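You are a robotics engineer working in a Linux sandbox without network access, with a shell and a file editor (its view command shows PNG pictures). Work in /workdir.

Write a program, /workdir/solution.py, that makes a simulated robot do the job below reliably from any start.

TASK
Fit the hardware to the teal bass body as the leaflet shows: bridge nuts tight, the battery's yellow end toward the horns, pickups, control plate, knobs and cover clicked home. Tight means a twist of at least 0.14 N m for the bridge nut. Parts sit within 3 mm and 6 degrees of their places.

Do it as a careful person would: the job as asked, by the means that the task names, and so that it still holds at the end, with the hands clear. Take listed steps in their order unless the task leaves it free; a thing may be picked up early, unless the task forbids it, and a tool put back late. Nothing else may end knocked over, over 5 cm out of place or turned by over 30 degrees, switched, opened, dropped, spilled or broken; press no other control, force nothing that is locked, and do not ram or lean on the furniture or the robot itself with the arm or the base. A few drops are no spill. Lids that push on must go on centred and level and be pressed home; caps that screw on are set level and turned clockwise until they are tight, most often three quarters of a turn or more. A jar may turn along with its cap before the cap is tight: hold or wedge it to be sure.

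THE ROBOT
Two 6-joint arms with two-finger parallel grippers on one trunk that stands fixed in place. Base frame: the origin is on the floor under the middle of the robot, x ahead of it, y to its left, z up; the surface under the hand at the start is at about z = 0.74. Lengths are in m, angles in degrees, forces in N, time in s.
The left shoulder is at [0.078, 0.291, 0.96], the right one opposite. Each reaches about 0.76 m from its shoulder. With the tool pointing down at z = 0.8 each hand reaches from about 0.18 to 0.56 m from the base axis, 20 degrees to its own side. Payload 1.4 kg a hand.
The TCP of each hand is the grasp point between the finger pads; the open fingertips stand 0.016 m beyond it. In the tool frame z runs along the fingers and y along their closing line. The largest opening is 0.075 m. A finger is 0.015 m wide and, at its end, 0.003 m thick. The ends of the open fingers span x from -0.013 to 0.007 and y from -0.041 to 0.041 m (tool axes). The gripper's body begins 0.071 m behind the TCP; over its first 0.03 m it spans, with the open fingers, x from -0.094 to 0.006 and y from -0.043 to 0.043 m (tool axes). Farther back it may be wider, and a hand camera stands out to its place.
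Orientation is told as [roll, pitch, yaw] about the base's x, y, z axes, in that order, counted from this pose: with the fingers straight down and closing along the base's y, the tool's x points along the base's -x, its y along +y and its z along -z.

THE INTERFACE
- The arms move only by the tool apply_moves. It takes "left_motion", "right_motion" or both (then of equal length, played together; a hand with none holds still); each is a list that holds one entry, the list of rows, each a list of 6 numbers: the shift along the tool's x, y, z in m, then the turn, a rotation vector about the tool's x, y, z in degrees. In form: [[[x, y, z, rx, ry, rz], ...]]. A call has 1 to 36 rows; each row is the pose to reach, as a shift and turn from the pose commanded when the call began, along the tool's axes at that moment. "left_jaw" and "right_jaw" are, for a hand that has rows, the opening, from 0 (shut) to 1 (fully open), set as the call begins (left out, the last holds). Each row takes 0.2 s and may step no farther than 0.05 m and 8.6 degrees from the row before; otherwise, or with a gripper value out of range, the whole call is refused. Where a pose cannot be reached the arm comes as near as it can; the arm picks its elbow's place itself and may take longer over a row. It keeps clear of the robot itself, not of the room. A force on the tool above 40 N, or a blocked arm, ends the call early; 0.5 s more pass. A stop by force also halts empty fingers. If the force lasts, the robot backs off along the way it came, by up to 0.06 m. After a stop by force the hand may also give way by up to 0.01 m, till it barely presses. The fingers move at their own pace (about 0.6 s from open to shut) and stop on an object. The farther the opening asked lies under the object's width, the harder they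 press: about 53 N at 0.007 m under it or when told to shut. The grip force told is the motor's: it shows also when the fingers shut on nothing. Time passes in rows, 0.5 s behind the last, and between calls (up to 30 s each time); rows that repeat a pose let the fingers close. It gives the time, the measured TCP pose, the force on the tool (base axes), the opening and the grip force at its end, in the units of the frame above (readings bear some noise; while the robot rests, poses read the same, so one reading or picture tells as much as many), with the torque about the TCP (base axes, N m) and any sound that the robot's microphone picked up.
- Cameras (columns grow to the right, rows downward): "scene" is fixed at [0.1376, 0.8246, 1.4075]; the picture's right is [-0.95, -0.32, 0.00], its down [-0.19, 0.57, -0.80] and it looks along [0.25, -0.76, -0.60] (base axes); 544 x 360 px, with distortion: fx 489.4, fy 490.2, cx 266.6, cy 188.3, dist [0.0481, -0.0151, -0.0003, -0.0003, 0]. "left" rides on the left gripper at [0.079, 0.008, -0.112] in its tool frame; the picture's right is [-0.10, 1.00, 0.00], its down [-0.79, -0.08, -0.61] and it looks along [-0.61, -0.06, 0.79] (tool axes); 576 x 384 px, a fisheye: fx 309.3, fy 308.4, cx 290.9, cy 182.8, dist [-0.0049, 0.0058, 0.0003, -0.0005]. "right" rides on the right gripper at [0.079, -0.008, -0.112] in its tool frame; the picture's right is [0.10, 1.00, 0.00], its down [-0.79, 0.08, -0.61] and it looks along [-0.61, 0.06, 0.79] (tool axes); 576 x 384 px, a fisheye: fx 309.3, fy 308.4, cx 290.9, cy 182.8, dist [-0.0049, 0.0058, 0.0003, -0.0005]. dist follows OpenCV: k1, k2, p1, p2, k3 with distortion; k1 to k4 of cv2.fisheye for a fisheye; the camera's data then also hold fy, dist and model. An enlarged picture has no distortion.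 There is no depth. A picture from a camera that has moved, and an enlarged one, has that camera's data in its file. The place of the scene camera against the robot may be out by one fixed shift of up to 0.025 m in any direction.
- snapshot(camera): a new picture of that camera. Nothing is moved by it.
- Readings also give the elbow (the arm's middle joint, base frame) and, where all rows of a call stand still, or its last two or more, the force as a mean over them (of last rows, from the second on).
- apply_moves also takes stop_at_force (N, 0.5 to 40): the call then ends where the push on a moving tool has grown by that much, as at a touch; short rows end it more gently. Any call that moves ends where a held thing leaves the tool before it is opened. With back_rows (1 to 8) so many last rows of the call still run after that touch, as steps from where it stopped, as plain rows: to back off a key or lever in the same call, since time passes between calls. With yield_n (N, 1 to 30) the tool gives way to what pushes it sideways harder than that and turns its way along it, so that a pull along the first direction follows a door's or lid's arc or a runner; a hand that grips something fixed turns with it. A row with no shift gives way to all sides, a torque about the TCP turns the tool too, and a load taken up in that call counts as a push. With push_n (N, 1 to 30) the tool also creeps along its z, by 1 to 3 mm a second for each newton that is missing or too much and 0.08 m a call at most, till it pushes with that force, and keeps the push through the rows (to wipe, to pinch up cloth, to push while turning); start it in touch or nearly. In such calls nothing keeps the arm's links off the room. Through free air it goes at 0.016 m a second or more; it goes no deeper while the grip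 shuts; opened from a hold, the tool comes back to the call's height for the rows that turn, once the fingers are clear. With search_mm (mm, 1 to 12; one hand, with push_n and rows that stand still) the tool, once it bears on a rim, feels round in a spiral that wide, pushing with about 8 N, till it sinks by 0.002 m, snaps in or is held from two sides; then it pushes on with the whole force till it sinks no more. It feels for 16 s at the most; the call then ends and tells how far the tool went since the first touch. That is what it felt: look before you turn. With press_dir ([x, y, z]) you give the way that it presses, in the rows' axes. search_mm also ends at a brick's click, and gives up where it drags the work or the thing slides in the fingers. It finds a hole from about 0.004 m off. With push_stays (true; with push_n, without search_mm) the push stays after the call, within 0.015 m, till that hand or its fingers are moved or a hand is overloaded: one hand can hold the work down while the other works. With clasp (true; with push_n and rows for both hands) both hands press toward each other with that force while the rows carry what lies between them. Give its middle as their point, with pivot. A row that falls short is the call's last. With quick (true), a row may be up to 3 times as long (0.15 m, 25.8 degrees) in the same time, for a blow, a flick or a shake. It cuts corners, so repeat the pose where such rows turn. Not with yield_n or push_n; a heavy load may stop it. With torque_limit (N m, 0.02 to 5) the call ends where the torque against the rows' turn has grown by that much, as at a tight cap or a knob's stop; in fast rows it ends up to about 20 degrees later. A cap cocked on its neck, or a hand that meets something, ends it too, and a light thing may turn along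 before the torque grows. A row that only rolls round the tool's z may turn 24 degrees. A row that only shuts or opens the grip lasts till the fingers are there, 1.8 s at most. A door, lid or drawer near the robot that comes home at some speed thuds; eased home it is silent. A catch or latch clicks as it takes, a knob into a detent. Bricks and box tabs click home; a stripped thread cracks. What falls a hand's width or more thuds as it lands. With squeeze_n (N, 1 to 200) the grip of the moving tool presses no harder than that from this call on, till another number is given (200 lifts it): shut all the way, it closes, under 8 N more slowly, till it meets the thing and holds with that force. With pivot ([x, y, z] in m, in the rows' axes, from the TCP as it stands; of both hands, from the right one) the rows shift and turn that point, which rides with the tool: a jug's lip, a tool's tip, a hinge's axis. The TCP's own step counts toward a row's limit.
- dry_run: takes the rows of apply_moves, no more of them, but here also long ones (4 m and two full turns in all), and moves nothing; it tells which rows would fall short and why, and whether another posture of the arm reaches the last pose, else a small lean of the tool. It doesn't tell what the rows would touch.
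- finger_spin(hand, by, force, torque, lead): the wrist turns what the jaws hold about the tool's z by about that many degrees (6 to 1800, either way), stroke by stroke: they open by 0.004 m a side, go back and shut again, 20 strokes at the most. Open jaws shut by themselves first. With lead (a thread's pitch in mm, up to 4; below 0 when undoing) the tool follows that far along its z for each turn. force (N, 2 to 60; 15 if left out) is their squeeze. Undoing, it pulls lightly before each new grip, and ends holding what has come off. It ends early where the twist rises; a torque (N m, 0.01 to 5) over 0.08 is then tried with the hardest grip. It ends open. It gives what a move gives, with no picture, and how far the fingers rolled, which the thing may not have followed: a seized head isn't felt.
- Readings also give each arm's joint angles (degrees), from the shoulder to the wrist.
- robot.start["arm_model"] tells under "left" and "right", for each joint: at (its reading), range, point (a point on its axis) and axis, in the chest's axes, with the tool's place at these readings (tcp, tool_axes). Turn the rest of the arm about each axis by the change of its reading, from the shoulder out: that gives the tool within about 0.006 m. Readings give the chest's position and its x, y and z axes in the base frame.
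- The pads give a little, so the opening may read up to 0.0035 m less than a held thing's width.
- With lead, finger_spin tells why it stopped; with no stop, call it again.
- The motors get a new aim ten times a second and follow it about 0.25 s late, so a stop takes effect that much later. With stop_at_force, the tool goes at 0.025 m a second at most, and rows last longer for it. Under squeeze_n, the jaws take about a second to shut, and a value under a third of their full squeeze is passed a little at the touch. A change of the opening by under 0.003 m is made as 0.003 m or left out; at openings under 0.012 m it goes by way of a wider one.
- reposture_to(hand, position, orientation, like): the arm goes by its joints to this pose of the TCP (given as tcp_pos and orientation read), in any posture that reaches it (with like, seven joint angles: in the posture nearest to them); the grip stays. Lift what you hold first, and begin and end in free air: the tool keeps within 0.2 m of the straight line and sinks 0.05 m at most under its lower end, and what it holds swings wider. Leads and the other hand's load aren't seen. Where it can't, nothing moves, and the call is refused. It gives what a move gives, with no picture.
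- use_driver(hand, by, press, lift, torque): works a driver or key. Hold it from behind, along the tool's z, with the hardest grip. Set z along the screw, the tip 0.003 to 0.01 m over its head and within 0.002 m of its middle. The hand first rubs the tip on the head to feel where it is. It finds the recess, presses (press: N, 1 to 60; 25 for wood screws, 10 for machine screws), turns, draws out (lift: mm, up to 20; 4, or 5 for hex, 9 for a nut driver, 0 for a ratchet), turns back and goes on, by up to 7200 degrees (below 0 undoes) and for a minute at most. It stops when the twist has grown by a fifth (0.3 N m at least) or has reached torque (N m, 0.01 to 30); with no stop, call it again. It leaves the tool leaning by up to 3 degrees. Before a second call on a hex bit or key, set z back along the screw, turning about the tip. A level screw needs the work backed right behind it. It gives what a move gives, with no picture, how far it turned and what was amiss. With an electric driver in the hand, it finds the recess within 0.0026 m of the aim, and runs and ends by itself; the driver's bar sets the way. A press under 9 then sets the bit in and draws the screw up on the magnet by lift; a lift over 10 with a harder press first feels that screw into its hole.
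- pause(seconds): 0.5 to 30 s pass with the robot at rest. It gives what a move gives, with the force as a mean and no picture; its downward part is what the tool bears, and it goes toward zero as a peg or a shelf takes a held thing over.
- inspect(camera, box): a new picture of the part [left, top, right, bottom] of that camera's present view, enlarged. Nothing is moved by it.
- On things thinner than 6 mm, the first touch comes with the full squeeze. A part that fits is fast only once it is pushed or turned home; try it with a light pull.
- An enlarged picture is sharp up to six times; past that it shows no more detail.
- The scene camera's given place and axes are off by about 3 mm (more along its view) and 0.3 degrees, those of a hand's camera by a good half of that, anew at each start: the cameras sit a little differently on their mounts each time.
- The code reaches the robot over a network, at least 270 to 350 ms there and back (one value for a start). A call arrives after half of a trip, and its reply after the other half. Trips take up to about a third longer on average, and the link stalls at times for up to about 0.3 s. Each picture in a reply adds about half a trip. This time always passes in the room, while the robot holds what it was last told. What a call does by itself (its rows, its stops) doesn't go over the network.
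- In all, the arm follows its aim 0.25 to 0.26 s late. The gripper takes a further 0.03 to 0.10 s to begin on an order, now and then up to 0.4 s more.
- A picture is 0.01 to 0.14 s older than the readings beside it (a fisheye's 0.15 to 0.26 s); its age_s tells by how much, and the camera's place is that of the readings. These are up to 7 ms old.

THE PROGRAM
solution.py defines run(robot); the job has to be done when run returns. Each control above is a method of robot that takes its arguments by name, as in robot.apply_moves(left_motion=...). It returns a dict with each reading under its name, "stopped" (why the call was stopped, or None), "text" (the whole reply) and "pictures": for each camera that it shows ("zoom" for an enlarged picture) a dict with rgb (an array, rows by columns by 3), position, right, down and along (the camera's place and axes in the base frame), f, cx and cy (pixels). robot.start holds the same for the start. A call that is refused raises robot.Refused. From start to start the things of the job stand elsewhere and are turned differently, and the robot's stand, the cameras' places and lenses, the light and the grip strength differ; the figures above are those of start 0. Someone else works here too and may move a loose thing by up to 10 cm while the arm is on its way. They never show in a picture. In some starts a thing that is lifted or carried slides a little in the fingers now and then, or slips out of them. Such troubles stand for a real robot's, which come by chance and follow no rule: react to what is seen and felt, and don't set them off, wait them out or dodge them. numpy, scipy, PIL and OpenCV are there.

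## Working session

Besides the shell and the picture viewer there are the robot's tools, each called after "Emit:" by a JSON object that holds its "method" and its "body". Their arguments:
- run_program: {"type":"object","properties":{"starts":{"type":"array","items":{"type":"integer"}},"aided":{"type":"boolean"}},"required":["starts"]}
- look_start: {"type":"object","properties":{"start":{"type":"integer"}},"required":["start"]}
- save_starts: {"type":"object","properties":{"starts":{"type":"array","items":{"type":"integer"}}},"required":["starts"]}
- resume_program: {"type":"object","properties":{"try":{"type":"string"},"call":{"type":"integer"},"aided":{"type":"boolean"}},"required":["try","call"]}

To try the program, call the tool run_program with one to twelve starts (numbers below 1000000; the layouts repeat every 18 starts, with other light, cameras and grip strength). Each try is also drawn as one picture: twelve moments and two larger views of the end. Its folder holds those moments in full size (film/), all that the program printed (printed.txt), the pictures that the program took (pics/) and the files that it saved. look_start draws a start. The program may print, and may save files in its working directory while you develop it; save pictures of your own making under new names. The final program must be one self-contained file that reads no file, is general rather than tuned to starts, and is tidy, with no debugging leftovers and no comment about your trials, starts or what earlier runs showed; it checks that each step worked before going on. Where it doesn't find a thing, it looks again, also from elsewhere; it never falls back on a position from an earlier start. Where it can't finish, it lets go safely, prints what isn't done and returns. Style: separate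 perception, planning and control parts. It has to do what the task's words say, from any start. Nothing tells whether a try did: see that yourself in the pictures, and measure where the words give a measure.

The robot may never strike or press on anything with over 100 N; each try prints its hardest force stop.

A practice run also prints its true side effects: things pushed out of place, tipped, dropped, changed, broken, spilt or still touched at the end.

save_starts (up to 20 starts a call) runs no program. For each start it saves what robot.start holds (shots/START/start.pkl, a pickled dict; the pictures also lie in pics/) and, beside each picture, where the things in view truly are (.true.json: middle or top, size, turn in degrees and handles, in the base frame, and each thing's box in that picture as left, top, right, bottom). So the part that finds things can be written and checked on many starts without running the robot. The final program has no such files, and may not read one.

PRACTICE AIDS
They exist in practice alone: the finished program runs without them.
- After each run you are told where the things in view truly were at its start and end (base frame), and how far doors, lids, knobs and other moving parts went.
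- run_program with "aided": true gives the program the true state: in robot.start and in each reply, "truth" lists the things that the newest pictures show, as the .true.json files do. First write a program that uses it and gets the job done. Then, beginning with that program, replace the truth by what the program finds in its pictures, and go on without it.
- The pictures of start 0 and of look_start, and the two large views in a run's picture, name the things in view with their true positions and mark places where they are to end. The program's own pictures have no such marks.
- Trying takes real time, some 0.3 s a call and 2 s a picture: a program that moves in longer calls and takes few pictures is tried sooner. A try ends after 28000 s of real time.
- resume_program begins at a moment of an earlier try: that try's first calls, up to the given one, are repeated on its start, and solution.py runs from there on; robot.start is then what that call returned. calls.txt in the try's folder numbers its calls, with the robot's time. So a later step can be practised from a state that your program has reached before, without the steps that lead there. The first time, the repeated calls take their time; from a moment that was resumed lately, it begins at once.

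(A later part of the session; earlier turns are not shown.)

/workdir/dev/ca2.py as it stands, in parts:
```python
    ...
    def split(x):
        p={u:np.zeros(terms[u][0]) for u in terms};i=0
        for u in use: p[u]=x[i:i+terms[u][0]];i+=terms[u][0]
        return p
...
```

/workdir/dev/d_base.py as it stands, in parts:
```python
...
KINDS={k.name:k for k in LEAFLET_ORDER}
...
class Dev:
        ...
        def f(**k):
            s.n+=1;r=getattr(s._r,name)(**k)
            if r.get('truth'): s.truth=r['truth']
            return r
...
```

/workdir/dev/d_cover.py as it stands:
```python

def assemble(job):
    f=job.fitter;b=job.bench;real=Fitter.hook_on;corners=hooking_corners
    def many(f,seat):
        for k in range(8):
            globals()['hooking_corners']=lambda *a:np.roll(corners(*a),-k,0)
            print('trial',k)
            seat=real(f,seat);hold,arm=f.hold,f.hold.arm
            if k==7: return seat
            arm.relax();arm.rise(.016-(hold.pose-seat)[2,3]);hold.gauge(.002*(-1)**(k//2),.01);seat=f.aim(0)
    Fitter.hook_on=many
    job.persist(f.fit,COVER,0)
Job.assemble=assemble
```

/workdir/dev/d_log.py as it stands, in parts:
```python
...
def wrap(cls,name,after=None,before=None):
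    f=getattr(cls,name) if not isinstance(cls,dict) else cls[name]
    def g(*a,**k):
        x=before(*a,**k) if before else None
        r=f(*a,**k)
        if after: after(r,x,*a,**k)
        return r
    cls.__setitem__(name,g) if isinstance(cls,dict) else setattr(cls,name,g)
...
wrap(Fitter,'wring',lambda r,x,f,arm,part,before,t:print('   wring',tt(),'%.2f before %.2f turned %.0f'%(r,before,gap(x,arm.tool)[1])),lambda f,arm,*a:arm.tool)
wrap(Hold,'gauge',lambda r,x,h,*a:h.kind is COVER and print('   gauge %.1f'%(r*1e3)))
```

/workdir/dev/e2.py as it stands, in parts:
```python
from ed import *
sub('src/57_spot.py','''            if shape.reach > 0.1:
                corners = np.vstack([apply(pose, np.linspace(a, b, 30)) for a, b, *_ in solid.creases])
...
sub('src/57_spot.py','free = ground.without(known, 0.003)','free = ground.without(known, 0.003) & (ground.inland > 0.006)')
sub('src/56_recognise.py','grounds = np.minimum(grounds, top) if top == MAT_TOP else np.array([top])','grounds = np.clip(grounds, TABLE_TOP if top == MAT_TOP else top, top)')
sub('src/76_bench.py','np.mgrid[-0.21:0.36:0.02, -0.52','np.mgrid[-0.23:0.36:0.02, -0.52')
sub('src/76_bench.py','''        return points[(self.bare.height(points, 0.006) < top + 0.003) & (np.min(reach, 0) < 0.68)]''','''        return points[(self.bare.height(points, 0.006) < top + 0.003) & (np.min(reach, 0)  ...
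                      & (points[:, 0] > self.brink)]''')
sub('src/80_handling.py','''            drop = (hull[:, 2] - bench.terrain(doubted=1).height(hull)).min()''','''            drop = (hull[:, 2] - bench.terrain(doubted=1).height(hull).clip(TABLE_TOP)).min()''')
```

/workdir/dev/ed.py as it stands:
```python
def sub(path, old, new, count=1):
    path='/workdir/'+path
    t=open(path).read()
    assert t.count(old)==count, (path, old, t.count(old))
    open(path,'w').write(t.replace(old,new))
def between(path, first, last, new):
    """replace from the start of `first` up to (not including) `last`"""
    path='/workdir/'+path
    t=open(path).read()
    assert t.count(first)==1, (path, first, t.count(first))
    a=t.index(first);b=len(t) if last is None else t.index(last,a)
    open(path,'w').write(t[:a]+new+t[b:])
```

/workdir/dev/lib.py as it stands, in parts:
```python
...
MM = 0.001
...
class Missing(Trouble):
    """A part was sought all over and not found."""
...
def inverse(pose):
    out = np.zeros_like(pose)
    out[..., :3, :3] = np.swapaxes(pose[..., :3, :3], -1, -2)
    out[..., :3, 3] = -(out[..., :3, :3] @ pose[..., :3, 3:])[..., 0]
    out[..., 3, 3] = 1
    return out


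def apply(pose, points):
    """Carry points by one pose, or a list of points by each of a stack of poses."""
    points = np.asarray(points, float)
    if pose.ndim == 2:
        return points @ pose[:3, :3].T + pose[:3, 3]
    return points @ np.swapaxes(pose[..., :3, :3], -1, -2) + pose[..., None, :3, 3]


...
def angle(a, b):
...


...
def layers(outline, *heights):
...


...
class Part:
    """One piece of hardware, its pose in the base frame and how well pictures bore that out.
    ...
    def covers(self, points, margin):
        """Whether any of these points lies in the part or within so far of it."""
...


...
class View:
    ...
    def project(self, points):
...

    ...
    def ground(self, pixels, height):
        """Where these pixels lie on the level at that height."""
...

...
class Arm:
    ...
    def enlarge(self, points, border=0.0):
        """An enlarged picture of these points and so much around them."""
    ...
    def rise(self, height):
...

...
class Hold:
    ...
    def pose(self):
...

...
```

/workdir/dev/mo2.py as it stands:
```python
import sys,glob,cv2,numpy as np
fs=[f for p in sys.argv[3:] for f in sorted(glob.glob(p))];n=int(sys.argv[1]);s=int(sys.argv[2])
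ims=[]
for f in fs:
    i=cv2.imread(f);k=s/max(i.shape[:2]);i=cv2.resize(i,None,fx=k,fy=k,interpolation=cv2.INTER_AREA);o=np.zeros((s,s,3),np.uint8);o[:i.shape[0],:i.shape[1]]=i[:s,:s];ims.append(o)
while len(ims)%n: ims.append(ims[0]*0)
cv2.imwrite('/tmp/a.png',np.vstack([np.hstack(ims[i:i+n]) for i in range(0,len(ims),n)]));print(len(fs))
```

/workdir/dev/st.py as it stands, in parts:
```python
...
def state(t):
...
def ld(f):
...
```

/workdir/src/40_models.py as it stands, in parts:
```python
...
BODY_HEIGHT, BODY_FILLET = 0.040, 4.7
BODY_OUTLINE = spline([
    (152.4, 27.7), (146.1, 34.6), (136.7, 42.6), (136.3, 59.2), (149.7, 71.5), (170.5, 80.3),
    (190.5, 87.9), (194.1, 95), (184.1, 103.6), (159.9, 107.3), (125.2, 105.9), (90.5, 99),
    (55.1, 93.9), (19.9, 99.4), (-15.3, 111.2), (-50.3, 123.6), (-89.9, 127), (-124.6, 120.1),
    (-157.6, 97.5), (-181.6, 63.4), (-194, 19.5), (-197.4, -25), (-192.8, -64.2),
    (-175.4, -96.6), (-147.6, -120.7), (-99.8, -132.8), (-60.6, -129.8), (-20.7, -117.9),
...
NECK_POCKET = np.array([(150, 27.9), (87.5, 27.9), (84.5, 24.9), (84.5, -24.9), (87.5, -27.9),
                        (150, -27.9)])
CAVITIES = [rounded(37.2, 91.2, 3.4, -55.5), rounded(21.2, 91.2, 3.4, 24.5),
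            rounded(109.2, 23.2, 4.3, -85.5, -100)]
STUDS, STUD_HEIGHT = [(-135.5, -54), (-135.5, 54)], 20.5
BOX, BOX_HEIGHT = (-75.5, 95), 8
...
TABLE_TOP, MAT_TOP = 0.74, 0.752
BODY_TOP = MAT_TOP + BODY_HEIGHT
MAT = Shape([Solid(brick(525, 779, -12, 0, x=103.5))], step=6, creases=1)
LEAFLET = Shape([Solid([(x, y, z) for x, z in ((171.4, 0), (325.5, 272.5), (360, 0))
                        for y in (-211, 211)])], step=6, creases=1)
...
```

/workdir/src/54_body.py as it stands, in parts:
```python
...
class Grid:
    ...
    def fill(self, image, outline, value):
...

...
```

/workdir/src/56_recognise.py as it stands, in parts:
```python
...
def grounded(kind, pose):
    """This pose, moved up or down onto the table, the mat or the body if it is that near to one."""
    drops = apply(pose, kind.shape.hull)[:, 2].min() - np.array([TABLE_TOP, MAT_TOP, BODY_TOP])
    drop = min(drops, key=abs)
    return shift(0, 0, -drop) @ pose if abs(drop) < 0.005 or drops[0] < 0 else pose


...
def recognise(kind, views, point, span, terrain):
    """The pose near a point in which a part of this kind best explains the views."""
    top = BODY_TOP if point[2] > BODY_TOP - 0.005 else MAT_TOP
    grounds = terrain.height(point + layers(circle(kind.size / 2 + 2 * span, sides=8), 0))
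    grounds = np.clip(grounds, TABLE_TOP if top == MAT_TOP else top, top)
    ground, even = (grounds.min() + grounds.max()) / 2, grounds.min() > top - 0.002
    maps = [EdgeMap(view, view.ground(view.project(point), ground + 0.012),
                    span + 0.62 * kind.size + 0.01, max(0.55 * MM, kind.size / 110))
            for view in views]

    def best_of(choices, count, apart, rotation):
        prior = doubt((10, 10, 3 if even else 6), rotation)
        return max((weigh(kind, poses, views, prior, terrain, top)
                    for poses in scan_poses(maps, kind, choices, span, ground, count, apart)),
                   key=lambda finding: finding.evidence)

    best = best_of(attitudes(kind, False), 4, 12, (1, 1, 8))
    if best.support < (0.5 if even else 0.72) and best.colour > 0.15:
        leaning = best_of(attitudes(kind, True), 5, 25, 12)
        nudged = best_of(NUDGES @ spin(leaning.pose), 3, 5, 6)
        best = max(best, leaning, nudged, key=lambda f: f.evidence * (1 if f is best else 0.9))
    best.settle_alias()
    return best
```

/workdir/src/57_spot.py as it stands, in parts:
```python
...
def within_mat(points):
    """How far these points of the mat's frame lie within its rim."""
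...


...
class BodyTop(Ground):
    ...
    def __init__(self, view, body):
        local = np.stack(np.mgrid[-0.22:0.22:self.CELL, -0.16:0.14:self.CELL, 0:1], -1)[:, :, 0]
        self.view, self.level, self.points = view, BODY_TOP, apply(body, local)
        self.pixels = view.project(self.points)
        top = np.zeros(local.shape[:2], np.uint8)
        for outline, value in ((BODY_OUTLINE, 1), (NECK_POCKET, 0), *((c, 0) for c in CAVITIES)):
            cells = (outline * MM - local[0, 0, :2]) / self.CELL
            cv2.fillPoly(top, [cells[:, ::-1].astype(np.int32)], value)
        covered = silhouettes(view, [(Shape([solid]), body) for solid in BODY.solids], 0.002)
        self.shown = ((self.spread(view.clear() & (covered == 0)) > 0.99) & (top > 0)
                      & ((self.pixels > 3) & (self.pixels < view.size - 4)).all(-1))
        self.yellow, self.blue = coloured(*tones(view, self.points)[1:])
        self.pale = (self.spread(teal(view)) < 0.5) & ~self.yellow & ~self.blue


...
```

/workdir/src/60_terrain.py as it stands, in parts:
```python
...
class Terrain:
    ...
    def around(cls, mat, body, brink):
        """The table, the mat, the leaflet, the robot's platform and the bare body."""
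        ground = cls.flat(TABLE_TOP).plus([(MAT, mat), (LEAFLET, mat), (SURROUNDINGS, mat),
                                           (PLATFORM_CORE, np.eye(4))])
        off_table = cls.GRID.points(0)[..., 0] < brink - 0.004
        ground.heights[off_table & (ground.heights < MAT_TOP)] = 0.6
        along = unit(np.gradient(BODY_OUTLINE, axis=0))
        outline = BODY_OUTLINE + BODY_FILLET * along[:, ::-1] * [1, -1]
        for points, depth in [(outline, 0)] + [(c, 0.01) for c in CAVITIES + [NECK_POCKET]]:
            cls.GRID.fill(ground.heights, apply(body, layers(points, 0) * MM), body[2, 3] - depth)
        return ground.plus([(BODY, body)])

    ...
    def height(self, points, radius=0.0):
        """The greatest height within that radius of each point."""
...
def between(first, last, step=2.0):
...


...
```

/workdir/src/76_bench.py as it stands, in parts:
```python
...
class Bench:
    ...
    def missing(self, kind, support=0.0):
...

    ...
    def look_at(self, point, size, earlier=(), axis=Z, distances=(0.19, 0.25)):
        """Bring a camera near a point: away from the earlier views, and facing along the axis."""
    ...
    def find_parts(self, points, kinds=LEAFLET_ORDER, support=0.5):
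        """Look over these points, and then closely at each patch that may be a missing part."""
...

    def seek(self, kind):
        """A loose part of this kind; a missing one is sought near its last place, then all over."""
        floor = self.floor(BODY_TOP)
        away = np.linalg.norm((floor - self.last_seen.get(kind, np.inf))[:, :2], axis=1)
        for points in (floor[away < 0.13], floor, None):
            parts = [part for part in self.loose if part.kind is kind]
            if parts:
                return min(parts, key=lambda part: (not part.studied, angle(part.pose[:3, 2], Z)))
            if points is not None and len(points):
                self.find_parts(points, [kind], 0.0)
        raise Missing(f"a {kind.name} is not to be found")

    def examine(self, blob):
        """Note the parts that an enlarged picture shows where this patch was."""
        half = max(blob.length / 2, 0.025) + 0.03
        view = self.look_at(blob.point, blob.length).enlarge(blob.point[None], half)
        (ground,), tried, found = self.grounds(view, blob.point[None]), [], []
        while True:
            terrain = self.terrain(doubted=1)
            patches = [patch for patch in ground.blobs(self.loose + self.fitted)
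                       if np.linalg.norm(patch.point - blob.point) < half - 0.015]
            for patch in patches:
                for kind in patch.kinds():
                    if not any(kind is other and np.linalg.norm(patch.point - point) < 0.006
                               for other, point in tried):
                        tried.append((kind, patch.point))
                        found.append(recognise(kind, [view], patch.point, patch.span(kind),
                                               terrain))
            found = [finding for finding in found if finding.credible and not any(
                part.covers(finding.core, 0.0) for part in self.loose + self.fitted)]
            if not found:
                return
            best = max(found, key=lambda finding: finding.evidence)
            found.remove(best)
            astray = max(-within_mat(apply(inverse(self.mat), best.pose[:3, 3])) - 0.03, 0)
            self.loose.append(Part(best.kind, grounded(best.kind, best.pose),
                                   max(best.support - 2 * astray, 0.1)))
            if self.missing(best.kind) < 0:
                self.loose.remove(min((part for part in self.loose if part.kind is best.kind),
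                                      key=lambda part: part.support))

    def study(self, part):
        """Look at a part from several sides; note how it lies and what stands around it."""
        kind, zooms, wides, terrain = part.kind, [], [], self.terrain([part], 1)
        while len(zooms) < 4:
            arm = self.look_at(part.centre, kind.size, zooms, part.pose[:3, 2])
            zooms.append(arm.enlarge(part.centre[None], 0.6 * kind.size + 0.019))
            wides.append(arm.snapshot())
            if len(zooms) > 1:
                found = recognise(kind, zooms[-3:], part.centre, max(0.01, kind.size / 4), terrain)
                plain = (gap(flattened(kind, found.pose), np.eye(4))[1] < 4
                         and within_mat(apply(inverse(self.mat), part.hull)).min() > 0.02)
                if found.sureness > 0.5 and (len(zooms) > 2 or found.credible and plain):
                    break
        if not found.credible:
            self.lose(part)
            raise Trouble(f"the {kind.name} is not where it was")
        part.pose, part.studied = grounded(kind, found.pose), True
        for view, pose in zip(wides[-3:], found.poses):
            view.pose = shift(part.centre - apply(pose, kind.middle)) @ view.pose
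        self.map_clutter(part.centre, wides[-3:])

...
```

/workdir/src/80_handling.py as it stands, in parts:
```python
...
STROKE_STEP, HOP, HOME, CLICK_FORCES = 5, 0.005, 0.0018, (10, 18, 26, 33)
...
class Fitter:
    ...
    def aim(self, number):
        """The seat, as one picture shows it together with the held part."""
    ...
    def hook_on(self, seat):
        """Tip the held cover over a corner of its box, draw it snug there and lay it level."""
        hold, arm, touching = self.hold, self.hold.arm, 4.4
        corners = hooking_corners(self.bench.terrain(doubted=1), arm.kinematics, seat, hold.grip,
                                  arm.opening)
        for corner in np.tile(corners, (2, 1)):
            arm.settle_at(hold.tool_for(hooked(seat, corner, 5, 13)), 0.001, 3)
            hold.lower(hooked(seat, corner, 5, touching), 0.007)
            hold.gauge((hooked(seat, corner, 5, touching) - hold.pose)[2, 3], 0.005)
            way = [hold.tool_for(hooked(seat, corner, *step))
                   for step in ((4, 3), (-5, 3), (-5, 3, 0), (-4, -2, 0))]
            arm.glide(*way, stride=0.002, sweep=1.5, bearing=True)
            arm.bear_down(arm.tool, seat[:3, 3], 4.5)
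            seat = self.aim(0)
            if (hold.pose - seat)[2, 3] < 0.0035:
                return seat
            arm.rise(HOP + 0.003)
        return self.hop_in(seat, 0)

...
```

Emit:
{"method": "resume_program", "body": {"try": "047_start78", "call": 138, "aided": false}}

```text
start 78: the program ran to its end; ended at 671 s after 119 calls; force stops 0; side effects: none; picture: runs/049_start78/film.png
truly, at the start (base frame, m): bass body middle [0.337, 0.056, 0.782], turned 88.0 degrees; bass bridge middle [0.361, 0.342, 0.757], turned -53.0 degrees; string saddle middle [0.497, 0.372, 0.762], turned -57.0 degrees; string saddle middle [0.553, 0.35, 0.762], turned -29.0 degrees; string saddle middle [0.466, 0.43, 0.747], turned -179.0 degrees; string saddle middle [0.531, 0.267, 0.762], turned -118.0 degrees; bass battery middle [0.51, -0.23, 0.765], turned -88.0 degrees; wide pickup middle [0.259, -0.234, 0.768], turned 105.0 degrees; slim pickup middle [0.266, -0.314, 0.762], turned 138.0 degrees; bridge nut middle [0.458, 0.373, 0.759], turned -68.0 degrees; bridge nut middle [0.19, 0.383, 0.751], turned 42.0 degrees; control plate middle [0.394, -0.284, 0.77], turned -88.0 degrees; dome knob middle [0.46, -0.248, 0.761], turned -179.0 degrees; dome knob middle [0.353, -0.29, 0.761], turned -99.0 degrees; dome knob middle [0.606, -0.293, 0.761], turned -100.0 degrees; battery cover middle [0.525, -0.302, 0.758], turned -137.0 degrees
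truly, at the end (base frame, m): bass body middle [0.337, 0.056, 0.782], turned 88.0 degrees; bass bridge middle [0.361, 0.342, 0.757], turned -53.0 degrees; string saddle middle [0.497, 0.372, 0.762], turned -57.0 degrees; string saddle middle [0.553, 0.35, 0.762], turned -29.0 degrees; string saddle middle [0.466, 0.43, 0.747], turned -179.0 degrees; string saddle middle [0.531, 0.267, 0.762], turned -118.0 degrees; bass battery middle [0.51, -0.23, 0.765], turned -88.0 degrees; wide pickup middle [0.259, -0.234, 0.768], turned 105.0 degrees; slim pickup middle [0.266, -0.314, 0.762], turned 138.0 degrees; bridge nut middle [0.458, 0.373, 0.759], turned -68.0 degrees; bridge nut middle [0.19, 0.383, 0.751], turned 42.0 degrees; control plate middle [0.394, -0.284, 0.77], turned -88.0 degrees; dome knob middle [0.46, -0.248, 0.761], turned -179.0 degrees; dome knob middle [0.353, -0.29, 0.761], turned -99.0 degrees; dome knob middle [0.606, -0.293, 0.761], turned -100.0 degrees; battery cover middle [0.237, -0.014, 0.798], turned -92.0 degrees
restore 436.1_1806_4456_9788_6300_-4708_8583 /workdir/dev/states/436.1_1806_4455_9788_6298_-4711_8585.pkl 8.0
Not done: wide pickup, slim pickup, bridge, bridge nut, bridge nut, saddle, saddle, saddle, saddle, control plate, knob, knob, knob, battery.
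hops 17 [257|129] cpu 12 mem 280
```

```bash
cd /workdir; cut -c1-170 runs/049_start78/log.txt
```

```text
== battery cover 0
  study [145|6] battery cover (532 -305 758) T0 s0.85 n 2 sup 0.83 col 1.00 sure 9.0
  plan [145|7] right  c1.6 r1.4 w32 o42 -8>-7 
  sight (0.2 1.6 0.1) 0.6 deg sup 0.84
  held (-0.3 -0.1 -0.4 0.1 0.8 -0.2) 0.84 w30.9
   aim off (2.4 2.4 11.2 -0.4 -0.2 0.3) held (0.1 -0.4 0.6 0.1 0.2 0.0) 0.65 seat (-0.2 -1.0 0.1) 0.76 0.76
   aim off (-0.5 -1.9 4.7 1.7 -0.3 0.2) held (0.9 0.3 1.4 0.4 -2.0 0.4) 0.70 seat (-0.1 -0.2 -0.7) 0.76 0.75
trial 0
   gauge -3.0
   aim off (0.2 2.2 -8.4 -0.7 1.4 -0.0) held (-2.4 0.1 1.4 -0.2 1.9 -0.3) 0.73 seat (0.2 -2.2 -0.2) 0.76 0.76
   gauge -2.5
   aim off (-0.1 -0.1 11.3 -1.2 1.3 0.2) held (-0.0 -0.4 0.0 -0.1 0.1 -0.1) 0.65 seat (0.5 -1.2 0.2) 0.76 0.76
trial 1
   gauge -1.8
   aim off (0.5 -0.1 -5.1 -0.7 1.3 -0.4) held (-0.1 0.2 0.1 0.1 0.1 0.0) 0.74 seat (-0.0 -1.9 -0.3) 0.77 0.77
   gauge -2.6
   aim off (0.3 -1.3 8.3 -0.2 0.5 -0.3) held (0.1 0.2 0.8 0.2 -0.5 0.1) 0.69 seat (-0.4 -0.8 0.2) 0.75 0.75
trial 2
   gauge 1.5
   aim off (-0.0 -0.6 -5.5 1.0 -0.0 0.0) held (-0.1 -0.3 0.1 -0.0 -0.2 -0.1) 0.77 seat (-1.1 -1.4 -0.4) 0.76 0.76
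   gauge 2.6
   aim off (0.1 2.3 5.1 1.7 -0.5 0.0) held (0.6 0.1 0.9 0.0 -1.2 0.3) 0.68 seat (-1.1 -0.5 0.2) 0.76 0.76
trial 3
   gauge -2.5
   aim off (0.2 1.0 -1.1 0.5 0.0 -0.1) held (0.0 -0.1 0.2 0.0 0.2 0.1) 0.68 seat (-0.0 -0.0 -0.2) 0.80 0.80
   gauge 0.7
   aim off (0.1 1.5 -8.1 0.5 0.5 0.5) held (-2.3 0.5 1.8 -0.0 1.1 -0.3) 0.77 seat (-0.0 -0.0 -0.6) 0.76 0.76
   gauge 2.6
   aim off (-0.5 0.1 7.7 -0.0 -0.1 0.8) held (-0.3 -0.2 -1.5 -0.1 0.8 -0.2) 0.71 seat (0.2 0.8 0.3) 0.75 0.75
trial 4
   gauge -4.2
   aim off (0.4 0.7 -6.8 1.4 1.5 -0.3) held (0.3 -0.1 1.1 -0.0 -0.8 0.0) 0.77 seat (0.2 0.2 -0.4) 0.76 0.77
   gauge -2.6
   aim off (1.3 0.9 11.1 1.1 1.4 -0.5) held (-0.0 -0.1 0.4 -0.2 -0.1 0.0) 0.61 seat (-0.1 0.9 -0.0) 0.76 0.76
trial 5
   gauge -0.6
   aim off (-0.5 -0.0 0.9 0.6 0.8 -0.8) held (0.4 0.3 1.5 -0.0 -1.2 0.4) 0.68 seat (-0.6 0.3 -0.4) 0.80 0.80
   gauge 0.6
   aim off (0.1 1.5 -7.2 -2.0 -0.6 0.5) held (-2.7 -0.0 0.8 0.0 2.2 -0.4) 0.72 seat (-0.0 -0.0 -0.2) 0.79 0.79
   gauge -2.5
   aim off (1.1 1.9 8.7 -1.5 -0.9 0.6) held (0.1 0.1 0.6 -0.0 -0.9 -0.0) 0.64 seat (0.5 0.5 0.2) 0.77 0.77
trial 6
   gauge -0.4
   aim off (-0.2 2.1 -8.6 1.0 -0.3 -0.2) held (-1.8 -0.1 3.1 -0.1 0.1 0.2) 0.74 seat (0.4 -0.5 -0.4) 0.76 0.77
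   gauge 2.6
   aim off (-1.0 2.3 5.7 0.9 -0.7 0.2) held (0.2 0.1 0.1 0.1 0.2 -0.0) 0.67 seat (1.2 -0.1 0.2) 0.73 0.73
trial 7
   gauge -5.0
   aim off (-0.1 0.9 -6.3 -1.0 -0.6 -0.2) held (-0.1 0.2 -0.1 0.1 0.6 -0.1) 0.72 seat (-0.2 -0.2 -0.5) 0.78 0.79
   bear 10 (0.0 -0.6 1.0) 0.1 deg F (1 -0 10)
   ! [248|122]  ['heard: snap']
   bear 18 (-0.1 -1.5 -0.1) 0.2 deg F (3 -1 18)
  measure [254|127] -0.4 col 0.89 []
CHECKPOINT battery cover call 255 t 663.8
Not done: wide pickup, slim pickup, bridge, bridge nut, bridge nut, saddle, saddle, saddle, saddle, control plate, knob, knob, knob, battery.
```

```bash
cd /workdir/dev; cat > /tmp/e.py <<'EOF'
from ed import *
sub('src/80_handling.py','''            seat = self.aim(0)
            if (hold.pose - seat)[2, 3] < 0.0035:
                return seat
            arm.rise(HOP + 0.003)
''','''            if (hold.pose - seat)[2, 3] < 0.004:
                return seat
            arm.rise(HOP + 0.006)
            seat = self.aim(0)
''')
sub('dev/d_log.py',"wrap(Hold,'gauge'","wrap(Fitter,'hook_on',lambda r,x,f,s:print('   hooked %.1f'%((f.hold.pose-r)[2,3]*1e3)))\nwrap(Hold,'gauge'")
EOF
PYTHONPATH=. python3 /tmp/e.py; cd ..
awk '/TROUBLE \[848/{f=1} f' runs/047_start94/log.txt | cut -c1-200 | head -50; ls runs/047_start94 | grep "^o_" | tail -60 | tr '\n' ' '
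```

```text
  TROUBLE [848|1290] the right arm was stopped: stopped in row 5 (right hand): the held thing left the tool; the commanded pose is now the measured one
Trying again: the right arm was stopped: stopped in row 5 (right hand): the held thing left the tool; the commanded pose is now the measured one.
== knob 2
  study [867|1313] knob (529 -309 762) T0 s0.70 n 3 sup 0.68 col 1.00 sure 9.0
  plan [867|1314] right  c1.6 r1.3 w19 o30 0>0 
  sight (-1.3 -0.7 0.0) 0.1 deg sup 0.70
  held (-1.0 -1.3 0.0 0.0 -0.7 0.2) 0.76 w17.4
   aim off (-0.3 -3.0 12.3 -0.7 -0.0 0.0) held (-0.0 0.2 -3.1 0.2 -0.2 -0.0) 0.84 seat (1.9 0.8 0.2) 0.70 0.71
   aim off (-0.2 0.4 5.0 -0.1 -0.0 -0.0) held (0.0 0.2 0.3 0.0 -0.1 -0.0) 0.86 seat (2.3 0.4 -0.2) 0.74 0.73
   aim off (-0.7 -0.3 -9.1 -0.2 1.1 0.0) held (-0.2 0.0 -0.0 0.2 1.2 -0.0) 0.62 seat (2.2 -0.2 -0.9) 0.75 0.75
   bear 10 (-0.7 0.7 0.1) 0.1 deg F (2 2 11)
   ! [895|1342]  ['heard: snap']
   bear 18 (-0.4 -0.4 -2.6) 0.3 deg F (-0 -1 17)
  measure [901|1348] 0.5 col 0.98 [([0.304, 0.128, 0.807], 0)]
CHECKPOINT knob call 902 t 2090.2
== knob 1
  study [911|1364] knob (232 -179 762) T0 s0.77 n 3 sup 0.61 col 0.93 sure 9.0
  plan [911|1367] left  c1.5 r1.4 w19 o30 0>0 
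  sight (1.9 -0.4 0.1) 0.3 deg sup 0.61
  held (0.3 -0.6 -0.9 -0.1 -0.0 -0.1) 0.87 w17.7
   aim off (-0.2 0.9 16.8 0.4 -0.4 -0.0) held (0.0 0.1 -0.0 -0.2 -0.2 0.0) 0.79 seat (-2.0 0.4 -0.7) 0.56 0.72
   aim off (1.8 -0.0 5.9 -0.3 0.4 0.0) held (-0.0 -0.2 -0.4 -0.1 0.1 -0.0) 0.80 seat (-0.1 0.0 -0.9) 0.56 0.80
   aim off (0.2 1.9 -10.7 -2.2 1.9 -0.0) held (-3.0 -0.1 2.7 0.2 3.9 0.0) 0.74 seat (0.8 1.7 -3.0) 0.62 0.81
   bear 10 (0.7 0.2 -0.2) 0.1 deg F (0 -1 11)
   ! [939|1397]  ['heard: snap']
   bear 18 (0.3 0.5 -1.4) 0.4 deg F (1 -1 18)
  measure [945|1402] 0.7 col 0.96 [([0.306, 0.168, 0.807], 0)]
CHECKPOINT knob call 946 t 2170.8
== knob 0
  exam pale (465 -51 800) 16 []
  exam pale (425 -2 800) 34 []
  exam pale (340 -64 760) 9 []
  exam pale (358 173 800) 47 []
  exam pale (409 179 800) 25 []
  exam pale (409 97 800) 15 []
  exam pale (458 155 800) 52 []
find 134 missing {'knob': 1} exams 26 [972|1457] []
  exam pale (425 -53 800) 30 []
  exam pale (418 -4 800) 19 []
  exam pale (340 -62 760) 14 []
  exam pale (348 -25 800) 10 []
  exam pale (275 -57 760) 8 []
  exam pale (459 128 800) 57 []
  exam pale (385 28 800) 13 []
  exam pale (490 207 800) 59 []
  exam pale (400 83 800) 42 []
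  exam pale (498 102 800) 35 []
  exam pale (394 10 800) 26 []
  exam pale (459 253 800) 22 []
  exam pale (262 116 760) 16 []
o_158_ex.png o_159_ex.png o_160_ex.png o_161_ex.png o_162_ex.png o_163_ex.png o_164_ex.png o_165_ex.png o_166_ex.png o_167_ex.png o_168_ex.png o_169_ex.png o_170_ex.png o_171_ex.png o_172_ex.png o_173_ex.png o_174_ex.png o_175_ex.png o_176_ex.png o_177_ex.png o_178_ex.png o_179_ex.png o_180_ex.png o_181_ex.png o_182_ex.png o_183_ex.png o_184_ex.png o_185_ex.png o_186_ex.png o_187_trouble.png o_188_ex.png o_189_ex.png o_190_ex.png o_191_ex.png o_192_ex.png o_193_ex.png o_194_ex.png o_195_ex.png o_196_ex.png o_197_ex.png o_198_ex.png o_199_ex.png o_200_ex.png o_201_ex.png o_202_ex.png o_203_ex.png o_204_ex.png o_205_ex.png o_206_ex.png o_207_ex.png o_208_ex.png o_209_ex.png o_210_ex.png o_211_ex.png o_212_ex.png o_213_ex.png o_214_ex.png o_215_ex.png o_216_ex.png o_217_trouble.png 
```

```bash
cd /workdir; cat src/54_body.py | sed -n 1,140p
```

```text
# ======================================================================================
# Perception: the bass body, and the arms' errors as measured against it
# ======================================================================================

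class Grid:
    """Square cells over the workplace; rows run along the base's x."""

    LOW, HIGH = np.array([-0.3, -0.9]), np.array([1.1, 0.9])

    def __init__(self, cell):
        self.cell = cell
        self.shape = tuple(np.round((self.HIGH - self.LOW) / cell).astype(int))

    def place(self, index):
        return self.LOW + (np.asarray(index) + 0.5) * self.cell

    def index(self, points):
        cells = ((points[..., :2] - self.LOW) / self.cell).astype(int)
        return tuple(np.clip(cells[..., k], 0, self.shape[k] - 1) for k in (0, 1))

    def points(self, height):
        places = self.place(np.stack(np.indices(self.shape), -1))
        return np.concatenate([places, np.full(self.shape + (1,), height)], -1)

    def fill(self, image, outline, value):
        cells = (outline[:, :2] - self.LOW) / self.cell - 0.5
        cv2.fillPoly(image, [np.round(cells[:, ::-1] * 16).astype(np.int32)], value, shift=4)

    def lay_out(self, view, image, height):
        """An image of that view spread over the level at this height; zero where unseen."""
        points = self.points(height)
        ahead = (points - view.eye) @ view.pose[:3, 2] > 0.03
        pixels = np.where(ahead[..., None], view.project(points), -9).astype(np.float32)
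        return cv2.remap(image.astype(np.float32), pixels, None, cv2.INTER_LINEAR)


class Assembly:
    """The edges of the body and of the parts placed in it, as seen from about one point."""

    def __init__(self, placed, eye):
        self.step, pieces, placed = BODY.step, [], [(BODY, np.eye(4))] + placed
        for shape, pose in placed:
            edges, axes = shape.edges(apply(inverse(pose), eye)), pose[:3, :3].T
            edges = Edges(apply(pose, edges.points), edges.along @ axes, edges.outward @ axes,
                          edges.weight * shape.step / self.step, edges.contrast)
            for other, place in placed + [(BODY_BLOCK, np.eye(4))] * (shape is not BODY):
                if place is not pose:
                    back, margin = inverse(place), (1 if shape is BODY else -0.3) * MM
                    edges = edges[~other.hides(apply(back, eye), apply(back, edges.points), margin)]
            pieces.append(vars(edges).values())
        self.shown = Edges(*map(np.concatenate, zip(*pieces)))

    def edges(self, _):
        return self.shown


def fit_assembly(view, body, placed, pivot, blockers):
    """The body with its parts near a point. It is tried from all round, as many edges run alike."""
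    whole, fits = Assembly(placed, apply(inverse(body), view.eye)), []
    for ring in ([(0, 0), *circle(0.009, sides=6)], circle(0.02, sides=12)):
        fits += [fit_shape(whole, body, [view], doubt((2, 2, 1.5), 0.3), (3.5, 2.5, 1.5, 1, 0.7),
                           pivot, blockers, start) for start in shift(layers(ring, 0)) @ body]
        best = max(fits, key=lambda fit: fit.support)
        if best.support > 0.45:
            break
    return best


def teal(view):
    red, green, blue = np.moveaxis(view.smooth(0) + 8, -1, 0)
    return (green > 1.15 * red) & (blue > 1.1 * red) & (blue < 1.25 * green) & (green > 40)


def spot_body(views, height):
    """The level pose at which the body's outline and cavities best match the teal in view."""
    grid, half = Grid(0.005), 50
    seen = sum(grid.lay_out(view, view.clear() * (teal(view) - 0.4), height) for view in views)
    best = (0.0, None)
    for yaw in range(0, 360, 5):
        def cells(outline):
            turned = outline * MM @ turn(Z, yaw)[:2, :2].T / grid.cell + half
            return [np.round(turned[:, ::-1] * 16).astype(np.int32)]
        pattern = np.zeros((2 * half + 1,) * 2, np.float32)
        cv2.polylines(pattern, cells(BODY_OUTLINE), True, -1, 12, shift=4)
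        cv2.fillPoly(pattern, cells(BODY_OUTLINE * 1.03), 1, shift=4)
        for hollow in CAVITIES + [NECK_POCKET]:
            cv2.fillPoly(pattern, cells(hollow), -1, shift=4)
        score = cv2.matchTemplate(seen, pattern, cv2.TM_CCORR)
        if score.max() > best[0]:
            x, y = grid.place(np.array(np.unravel_index(score.argmax(), score.shape)) + half)
            best = (score.max(), shift(x, y, height) @ turn(Z, yaw))
    return best[1]


def fit_body(views, guess, position, rotation, blockers=()):
    """Fit the body from a guess that is good to so many mm and degrees."""
    spans = [span for span in (24, 16, 12, 8, 6, 4, 3, 2) if span < 3 * position] + [1.5, 1, 1]
    return fit_shape(BODY, guess, views, doubt(position, rotation), spans, blockers=blockers)


def sight_body(views, guess, position, rotation):
    """The body in these views, from the guess or else by a search; None if it is not there."""
    def trials():
        if guess is not None:
            yield fit_body(views, guess, position, rotation)
        spot = spot_body(views[:1], BODY_TOP)
        if spot is not None:
            for dx, dy in ((0, 0), (1, 1), (-1, -1), (1, -1), (-1, 1)):
                yield fit_body(views, shift(dx * 0.012, dy * 0.012, 0) @ spot, 20, 4)
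    return next((fit for fit in trials() if fit.support > 0.6 and fit.length > 0.35), None)


def guess_mat(body):
    """The mat as it would lie with the body in its middle and the leaflet on the far side."""
    across = body[:3, 1] * np.sign(body[0, 1]) if abs(body[0, 1]) > 0.5 else X
    return shift(body[:3, 3] - BODY_HEIGHT * Z) @ turn(Z, heading(across))


def mat_colour(views, body):
    """The mat's colour in these views, taken all round the body."""
    ring = apply(body, layers(BODY_OUTLINE * 1.2, -BODY_HEIGHT / MM) * MM)
    blockers = [(BODY_BLOCK, body, 0.0)]
    colours = np.vstack([sample(view.rgb, view.project(ring[view.shows(ring, 3, blockers)]))
                         for view in views]).astype(float) + 1
    warmth = colours[:, 0] / colours[:, 2]
    plain = (warmth < np.percentile(warmth, 70)) & (colours[:, 0] > 0.85 * colours[:, 1])
    return np.median(colours[plain], 0) if plain.any() else np.full(3, 128.0)


def wooden(view):
    """How much each pixel has the table's colour, from -1 for the mat's grey to 1."""
    red, green, blue = np.log(np.moveaxis(view.smooth(0), -1, 0) + 4)
    return np.clip((red - blue - 0.2) / 0.15, -1, 1) * (red > 3.8) * (red > green - 0.08)


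def fit_mat(views, body):
    """The level pose at which the mat's rim and the leaflet's sides lie on the pictures."""
    guess, grid, half = guess_mat(body), Grid(0.004), 130
    seen = np.clip(sum(grid.lay_out(view, view.clear() * wooden(view), guess[2, 3])
                       for view in views), -2, 2)
```

```bash
cd /workdir/runs/047_start94; grep -n "exam" log.txt | awk -F: '{print NR, $2}' | sed -n 18,45p; ls o_*_ex.png | sed -n 18,36p | tr '\n' ' '; python3 ../../dev/mo2.py 4 480 $(ls o_*_ex.png | sed -n '20,21p;27,28p;30p;33p;35p;37p')
```

```text
18   exam pale (368 369 760) 109 ['bridge (361 380 758) T0 s0.72']
19 find 1014 missing {} exams 18 [115|447] ['battery cover (608 -275 758) T0 s0.89', 'battery (500 -171 765) T0 s0.75', 'knob (559 -177 762) T0 s0.71', 'knob (230 -178 762) T0 s0.77', 'knob (529 -312 762) T0 s0.70', 'wide pickup (307 -175 768) T0 s0.88', 'control plate (421 -263 770) T87 s0.64', 'slim pickup (391 -201 762) T90 s0.76', 'bridge nut (526 399 759) T1 s0.68', 'saddle (542 343 762) T0 s0.68', 'bridge nut (571 460 759) T0 s0.71', 'saddle (508 451 762) T1 s0.58', 'saddle (265 435 762) T0 s0.58', 'saddle (469 446 762) T1 s0.59', 'bridge (361 380 758) T0 s0.72']
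20   exam broken (366 385 760) 140 ['bridge (364 386 758) T0 s0.77']
21 find 133 missing {} exams 19 [293|641] ['bridge (364 386 758) T0 s0.77']
22   exam pale (465 -51 800) 16 []
23   exam pale (425 -2 800) 34 []
24   exam pale (340 -64 760) 9 []
25   exam pale (358 173 800) 47 []
26   exam pale (409 179 800) 25 []
27   exam pale (409 97 800) 15 []
28   exam pale (458 155 800) 52 []
29 find 134 missing {'knob'
30   exam pale (425 -53 800) 30 []
31   exam pale (418 -4 800) 19 []
32   exam pale (340 -62 760) 14 []
33   exam pale (348 -25 800) 10 []
34   exam pale (275 -57 760) 8 []
35   exam pale (459 128 800) 57 []
36   exam pale (385 28 800) 13 []
37   exam pale (490 207 800) 59 []
38   exam pale (400 83 800) 42 []
39   exam pale (498 102 800) 35 []
40   exam pale (394 10 800) 26 []
41   exam pale (459 253 800) 22 []
42   exam pale (262 116 760) 16 []
43   exam pale (493 232 800) 16 []
44   exam pale (281 51 760) 14 []
45   exam pale (346 265 800) 12 []
o_018_ex.png o_046_ex.png o_130_ex.png o_131_ex.png o_132_ex.png o_133_ex.png o_134_ex.png o_135_ex.png o_136_ex.png o_137_ex.png o_138_ex.png o_139_ex.png o_140_ex.png o_141_ex.png o_142_ex.png o_143_ex.png o_144_ex.png o_145_ex.png o_146_ex.png 8
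```

View /tmp/a.png

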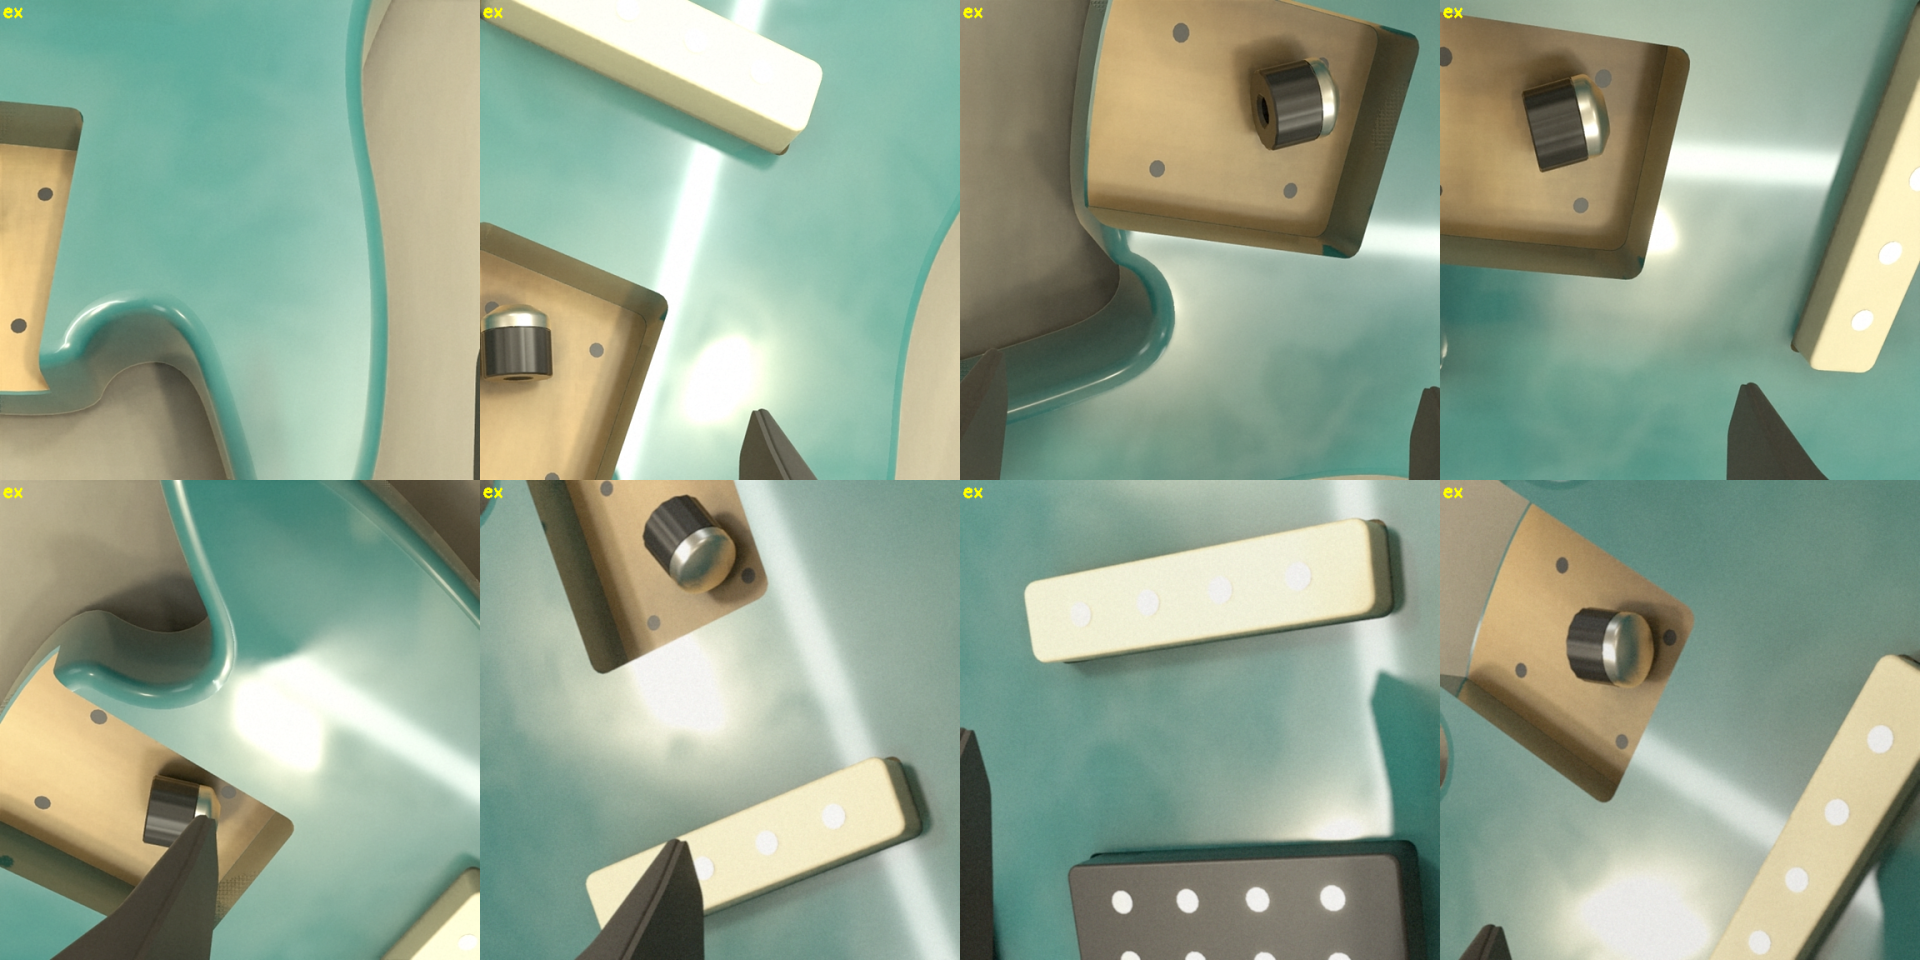

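```bash
cd /workdir/dev; cat > /tmp/e.py <<'EOF'
from ed import *
sub('src/40_models.py','''BODY_TOP = MAT_TOP + BODY_HEIGHT
''','''BODY_TOP = MAT_TOP + BODY_HEIGHT
HOLLOW_FLOOR = BODY_TOP - 0.02
''')
sub('src/60_terrain.py','''        for points, depth in [(outline, 0)] + [(c, 0.01) for c in CAVITIES + [NECK_POCKET]]:
            cls.GRID.fill(ground.heights, apply(body, layers(points, 0) * MM), body[2, 3] - depth)
''','''        for points, top in [(outline, BODY_TOP), *product(CAVITIES + [NECK_POCKET], [HOLLOW_FLOOR])]:
            cls.GRID.fill(ground.heights, apply(body, layers(points, 0) * MM), top)
'''.replace("[(outline, BODY_TOP), *product(CAVITIES + [NECK_POCKET], [HOLLOW_FLOOR])]","[(outline, BODY_TOP), *product(HOLLOWS, [HOLLOW_FLOOR])]"))
sub('src/40_models.py','''STUDS, STUD_HEIGHT =''','''HOLLOWS = CAVITIES + [NECK_POCKET]
STUDS, STUD_HEIGHT =''')
sub('src/54_body.py','for hollow in CAVITIES + [NECK_POCKET]:','for hollow in HOLLOWS:')
sub('src/57_spot.py','((BODY_OUTLINE, 1), (NECK_POCKET, 0), *((c, 0) for c in CAVITIES))','((BODY_OUTLINE, 1), *product(HOLLOWS, [0]))')
sub('src/56_recognise.py','''    drops = apply(pose, kind.shape.hull)[:, 2].min() - np.array([TABLE_TOP, MAT_TOP, BODY_TOP])
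''','''    levels = np.array([TABLE_TOP, MAT_TOP, HOLLOW_FLOOR, BODY_TOP])
    drops = apply(pose, kind.shape.hull)[:, 2].min() - levels
''')
sub('src/56_recognise.py','''    top = BODY_TOP if point[2] > BODY_TOP - 0.005 else MAT_TOP
''','''    top = BODY_TOP if point[2] > BODY_TOP - 0.005 else MAT_TOP
    if max(top, HOLLOW_FLOOR - MM) < terrain.height(point) < point[2]:
        top = terrain.height(point)
''')
between('src/76_bench.py','''    def seek(self, kind):''','''    def examine(self''','''    def comb(self, kind):
        """Try for a part all over the body, whose hollows and fittings may disguise its colour."""
        terrain, last = self.terrain(doubted=1), self.last_seen.get(kind, 0)
        places = np.stack(np.mgrid[-0.2:0.21:0.025, -0.125:0.13:0.025, 0:1], -1).reshape(-1, 3)
        spots = apply(self.body, places)
        spots[:, 2] = terrain.height(spots) + 0.008
        spots = spots[spots[:, 2] > HOLLOW_FLOOR]
        while len(spots) and self.missing(kind):
            plain = np.abs(spots[:, 2] - 0.008 - BODY_TOP) < MM
            first = spots[np.argmin(np.linalg.norm(spots - last, axis=1) + plain)]
            close = np.linalg.norm((spots - first)[:, :2], axis=1) < 0.04
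            with suppress(Trouble):
                view = self.look_at(first, 0.06).enlarge(spots[close], 0.5 * kind.size + 0.012)
                part = self.adopt([recognise(kind, [view], spot, 0.015, terrain)
                                   for spot in spots[close]])
                if part:
                    return self.study(part)
            spots = spots[~close]

    def seek(self, kind):
        """A loose part of this kind; a missing one is sought near its last place, then all over."""
        floor = self.floor(BODY_TOP)
        away = np.linalg.norm((floor - self.last_seen.get(kind, np.inf))[:, :2], axis=1)
        for search in (lambda: None, lambda: self.find_parts(floor[away < 0.13], [kind], 0.0),
                       lambda: self.find_parts(floor, [kind], 0.0), lambda: self.comb(kind)):
            search()
            parts = [part for part in self.loose if part.kind is kind]
            if parts:
                return min(parts, key=lambda part: (not part.studied, angle(part.pose[:3, 2], Z)))
        raise Missing(f"a {kind.name} is not to be found")

    def adopt(self, findings):
        """Note the best credible finding that no known part explains; returns the new part."""
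        findings = [finding for finding in findings if finding.credible and not any(
            part.covers(finding.core, 0.0) for part in self.loose + self.fitted)]
        if not findings:
            return None
        best = max(findings, key=lambda finding: finding.evidence)
        astray = max(-within_mat(apply(inverse(self.mat), best.pose[:3, 3])) - 0.03, 0)
        new = Part(best.kind, grounded(best.kind, best.pose), max(best.support - 2 * astray, 0.1))
        self.loose.append(new)
        if self.missing(best.kind) < 0:
            self.loose.remove(min((part for part in self.loose if part.kind is best.kind),
                                  key=lambda part: part.support))
        best.support = 0.0
        return new

''')
between('src/76_bench.py','''            found = [finding for finding in found if finding.credible and not any(''','''    def study(self''','''            if not self.adopt(found):
                return

''')
EOF
PYTHONPATH=. python3 /tmp/e.py; cd ..; python3 dev/build.py; python3 dev/names.py
cat > dev/cb1.py <<'EOF'
from st import *
import time
b=state('2170.8');T=b.terrain(doubted=1)
places=np.stack(np.mgrid[-0.2:0.21:0.025,-0.125:0.13:0.025,0:1],-1).reshape(-1,3)
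spots=apply(b.body,places);spots[:,2]=T.height(spots)+.008;spots=spots[spots[:,2]>HOLLOW_FLOOR];print(len(spots))
kinds=[KINDS[k] for k in sys.argv[1].split(',')]
for f in sorted(glob.glob('/workdir/runs/047_start94/v_1[3-5]*_ex.pkl')):
    v,_=ld(f);px=v.project(spots);ok=((px>70)&(px<506)).all(1)
    for kind in kinds:
        t=time.time();fs=[recognise(kind,[v],s,.015,T) for s in spots[ok]]
        cr=[x for x in fs if x.credible and not any(p.covers(x.core,0.) for p in b.fitted)]
        print(f[-12:],kind.name,ok.sum(),'%.1fs'%(time.time()-t),[((apply(x.pose,kind.middle)*1e3).round().tolist(),int(angle(x.pose[:3,2],Z)),round(x.support,2),round(x.colour,2),round(x.evidence*1e3)) for x in cr],flush=True)
EOF
cd dev; OMP_NUM_THREADS=1 timeout 550 python3 cb1.py knob
```

```text
undefined {}
unused []
unused attrs []
long []
136
v_130_ex.pkl knob 13 2.2s []
v_131_ex.pkl knob 14 3.6s [([386.0, -31.0, 783.0], 87, np.float64(0.7), np.float64(1.0), 36)]
v_132_ex.pkl knob 7 1.3s [([386.0, -31.0, 779.0], 88, np.float64(0.72), np.float64(0.78), 53)]
v_133_ex.pkl knob 14 4.4s []
v_134_ex.pkl knob 14 5.0s [([349.0, 218.0, 833.0], 162, np.float64(0.6), np.float64(0.88), 19)]
v_135_ex.pkl knob 14 2.5s []
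v_136_ex.pkl knob 16 6.1s [([453.0, 214.0, 831.0], 0, np.float64(0.63), np.float64(0.61), 16)]
v_137_ex.pkl knob 13 3.0s [([387.0, -27.0, 781.0], 88, np.float64(0.7), np.float64(0.93), 52), ([389.0, -34.0, 781.0], 90, np.float64(0.58), np.float64(0.7), 29)]
v_138_ex.pkl knob 11 3.9s [([388.0, -29.0, 781.0], 87, np.float64(0.76), np.float64(0.97), 42)]
v_139_ex.pkl knob 4 0.9s []
v_140_ex.pkl knob 14 3.7s [([387.0, -29.0, 781.0], 88, np.float64(0.68), np.float64(0.89), 23), ([385.0, -37.0, 785.0], 91, np.float64(0.51), np.float64(1.0), 20)]
v_141_ex.pkl knob 1 0.2s []
v_142_ex.pkl knob 17 6.9s [([490.0, 136.0, 811.0], 110, np.float64(0.46), np.float64(0.59), 15)]
v_143_ex.pkl knob 16 6.3s [([386.0, -32.0, 780.0], 86, np.float64(0.8), np.float64(0.97), 55)]
v_144_ex.pkl knob 13 4.0s [([497.0, 172.0, 808.0], 91, np.float64(0.55), np.float64(0.63), 24)]
v_145_ex.pkl knob 12 2.5s []
v_146_ex.pkl knob 9 3.0s []
v_147_ex.pkl knob 17 5.6s [([386.0, -31.0, 780.0], 86, np.float64(0.81), np.float64(0.95), 55), ([386.0, -31.0, 780.0], 86, np.float64(0.81), np.float64(0.95), 55)]
v_148_ex.pkl knob 7 1.4s []
v_149_ex.pkl knob 1 0.6s []
v_150_ex.pkl knob 9 2.9s [([450.0, 217.0, 838.0], 0, np.float64(0.63), np.float64(0.51), 15)]
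v_151_ex.pkl knob 6 1.6s []
v_152_ex.pkl knob 10 2.2s []
v_153_ex.pkl knob 3 0.4s []
v_154_ex.pkl knob 4 0.6s []
v_155_ex.pkl knob 3 0.9s []
v_156_ex.pkl knob 0 0.0s []
v_158_ex.pkl knob 14 4.0s [([387.0, -30.0, 782.0], 89, np.float64(0.73), np.float64(0.95), 30)]
v_159_ex.pkl knob 8 3.3s []
```

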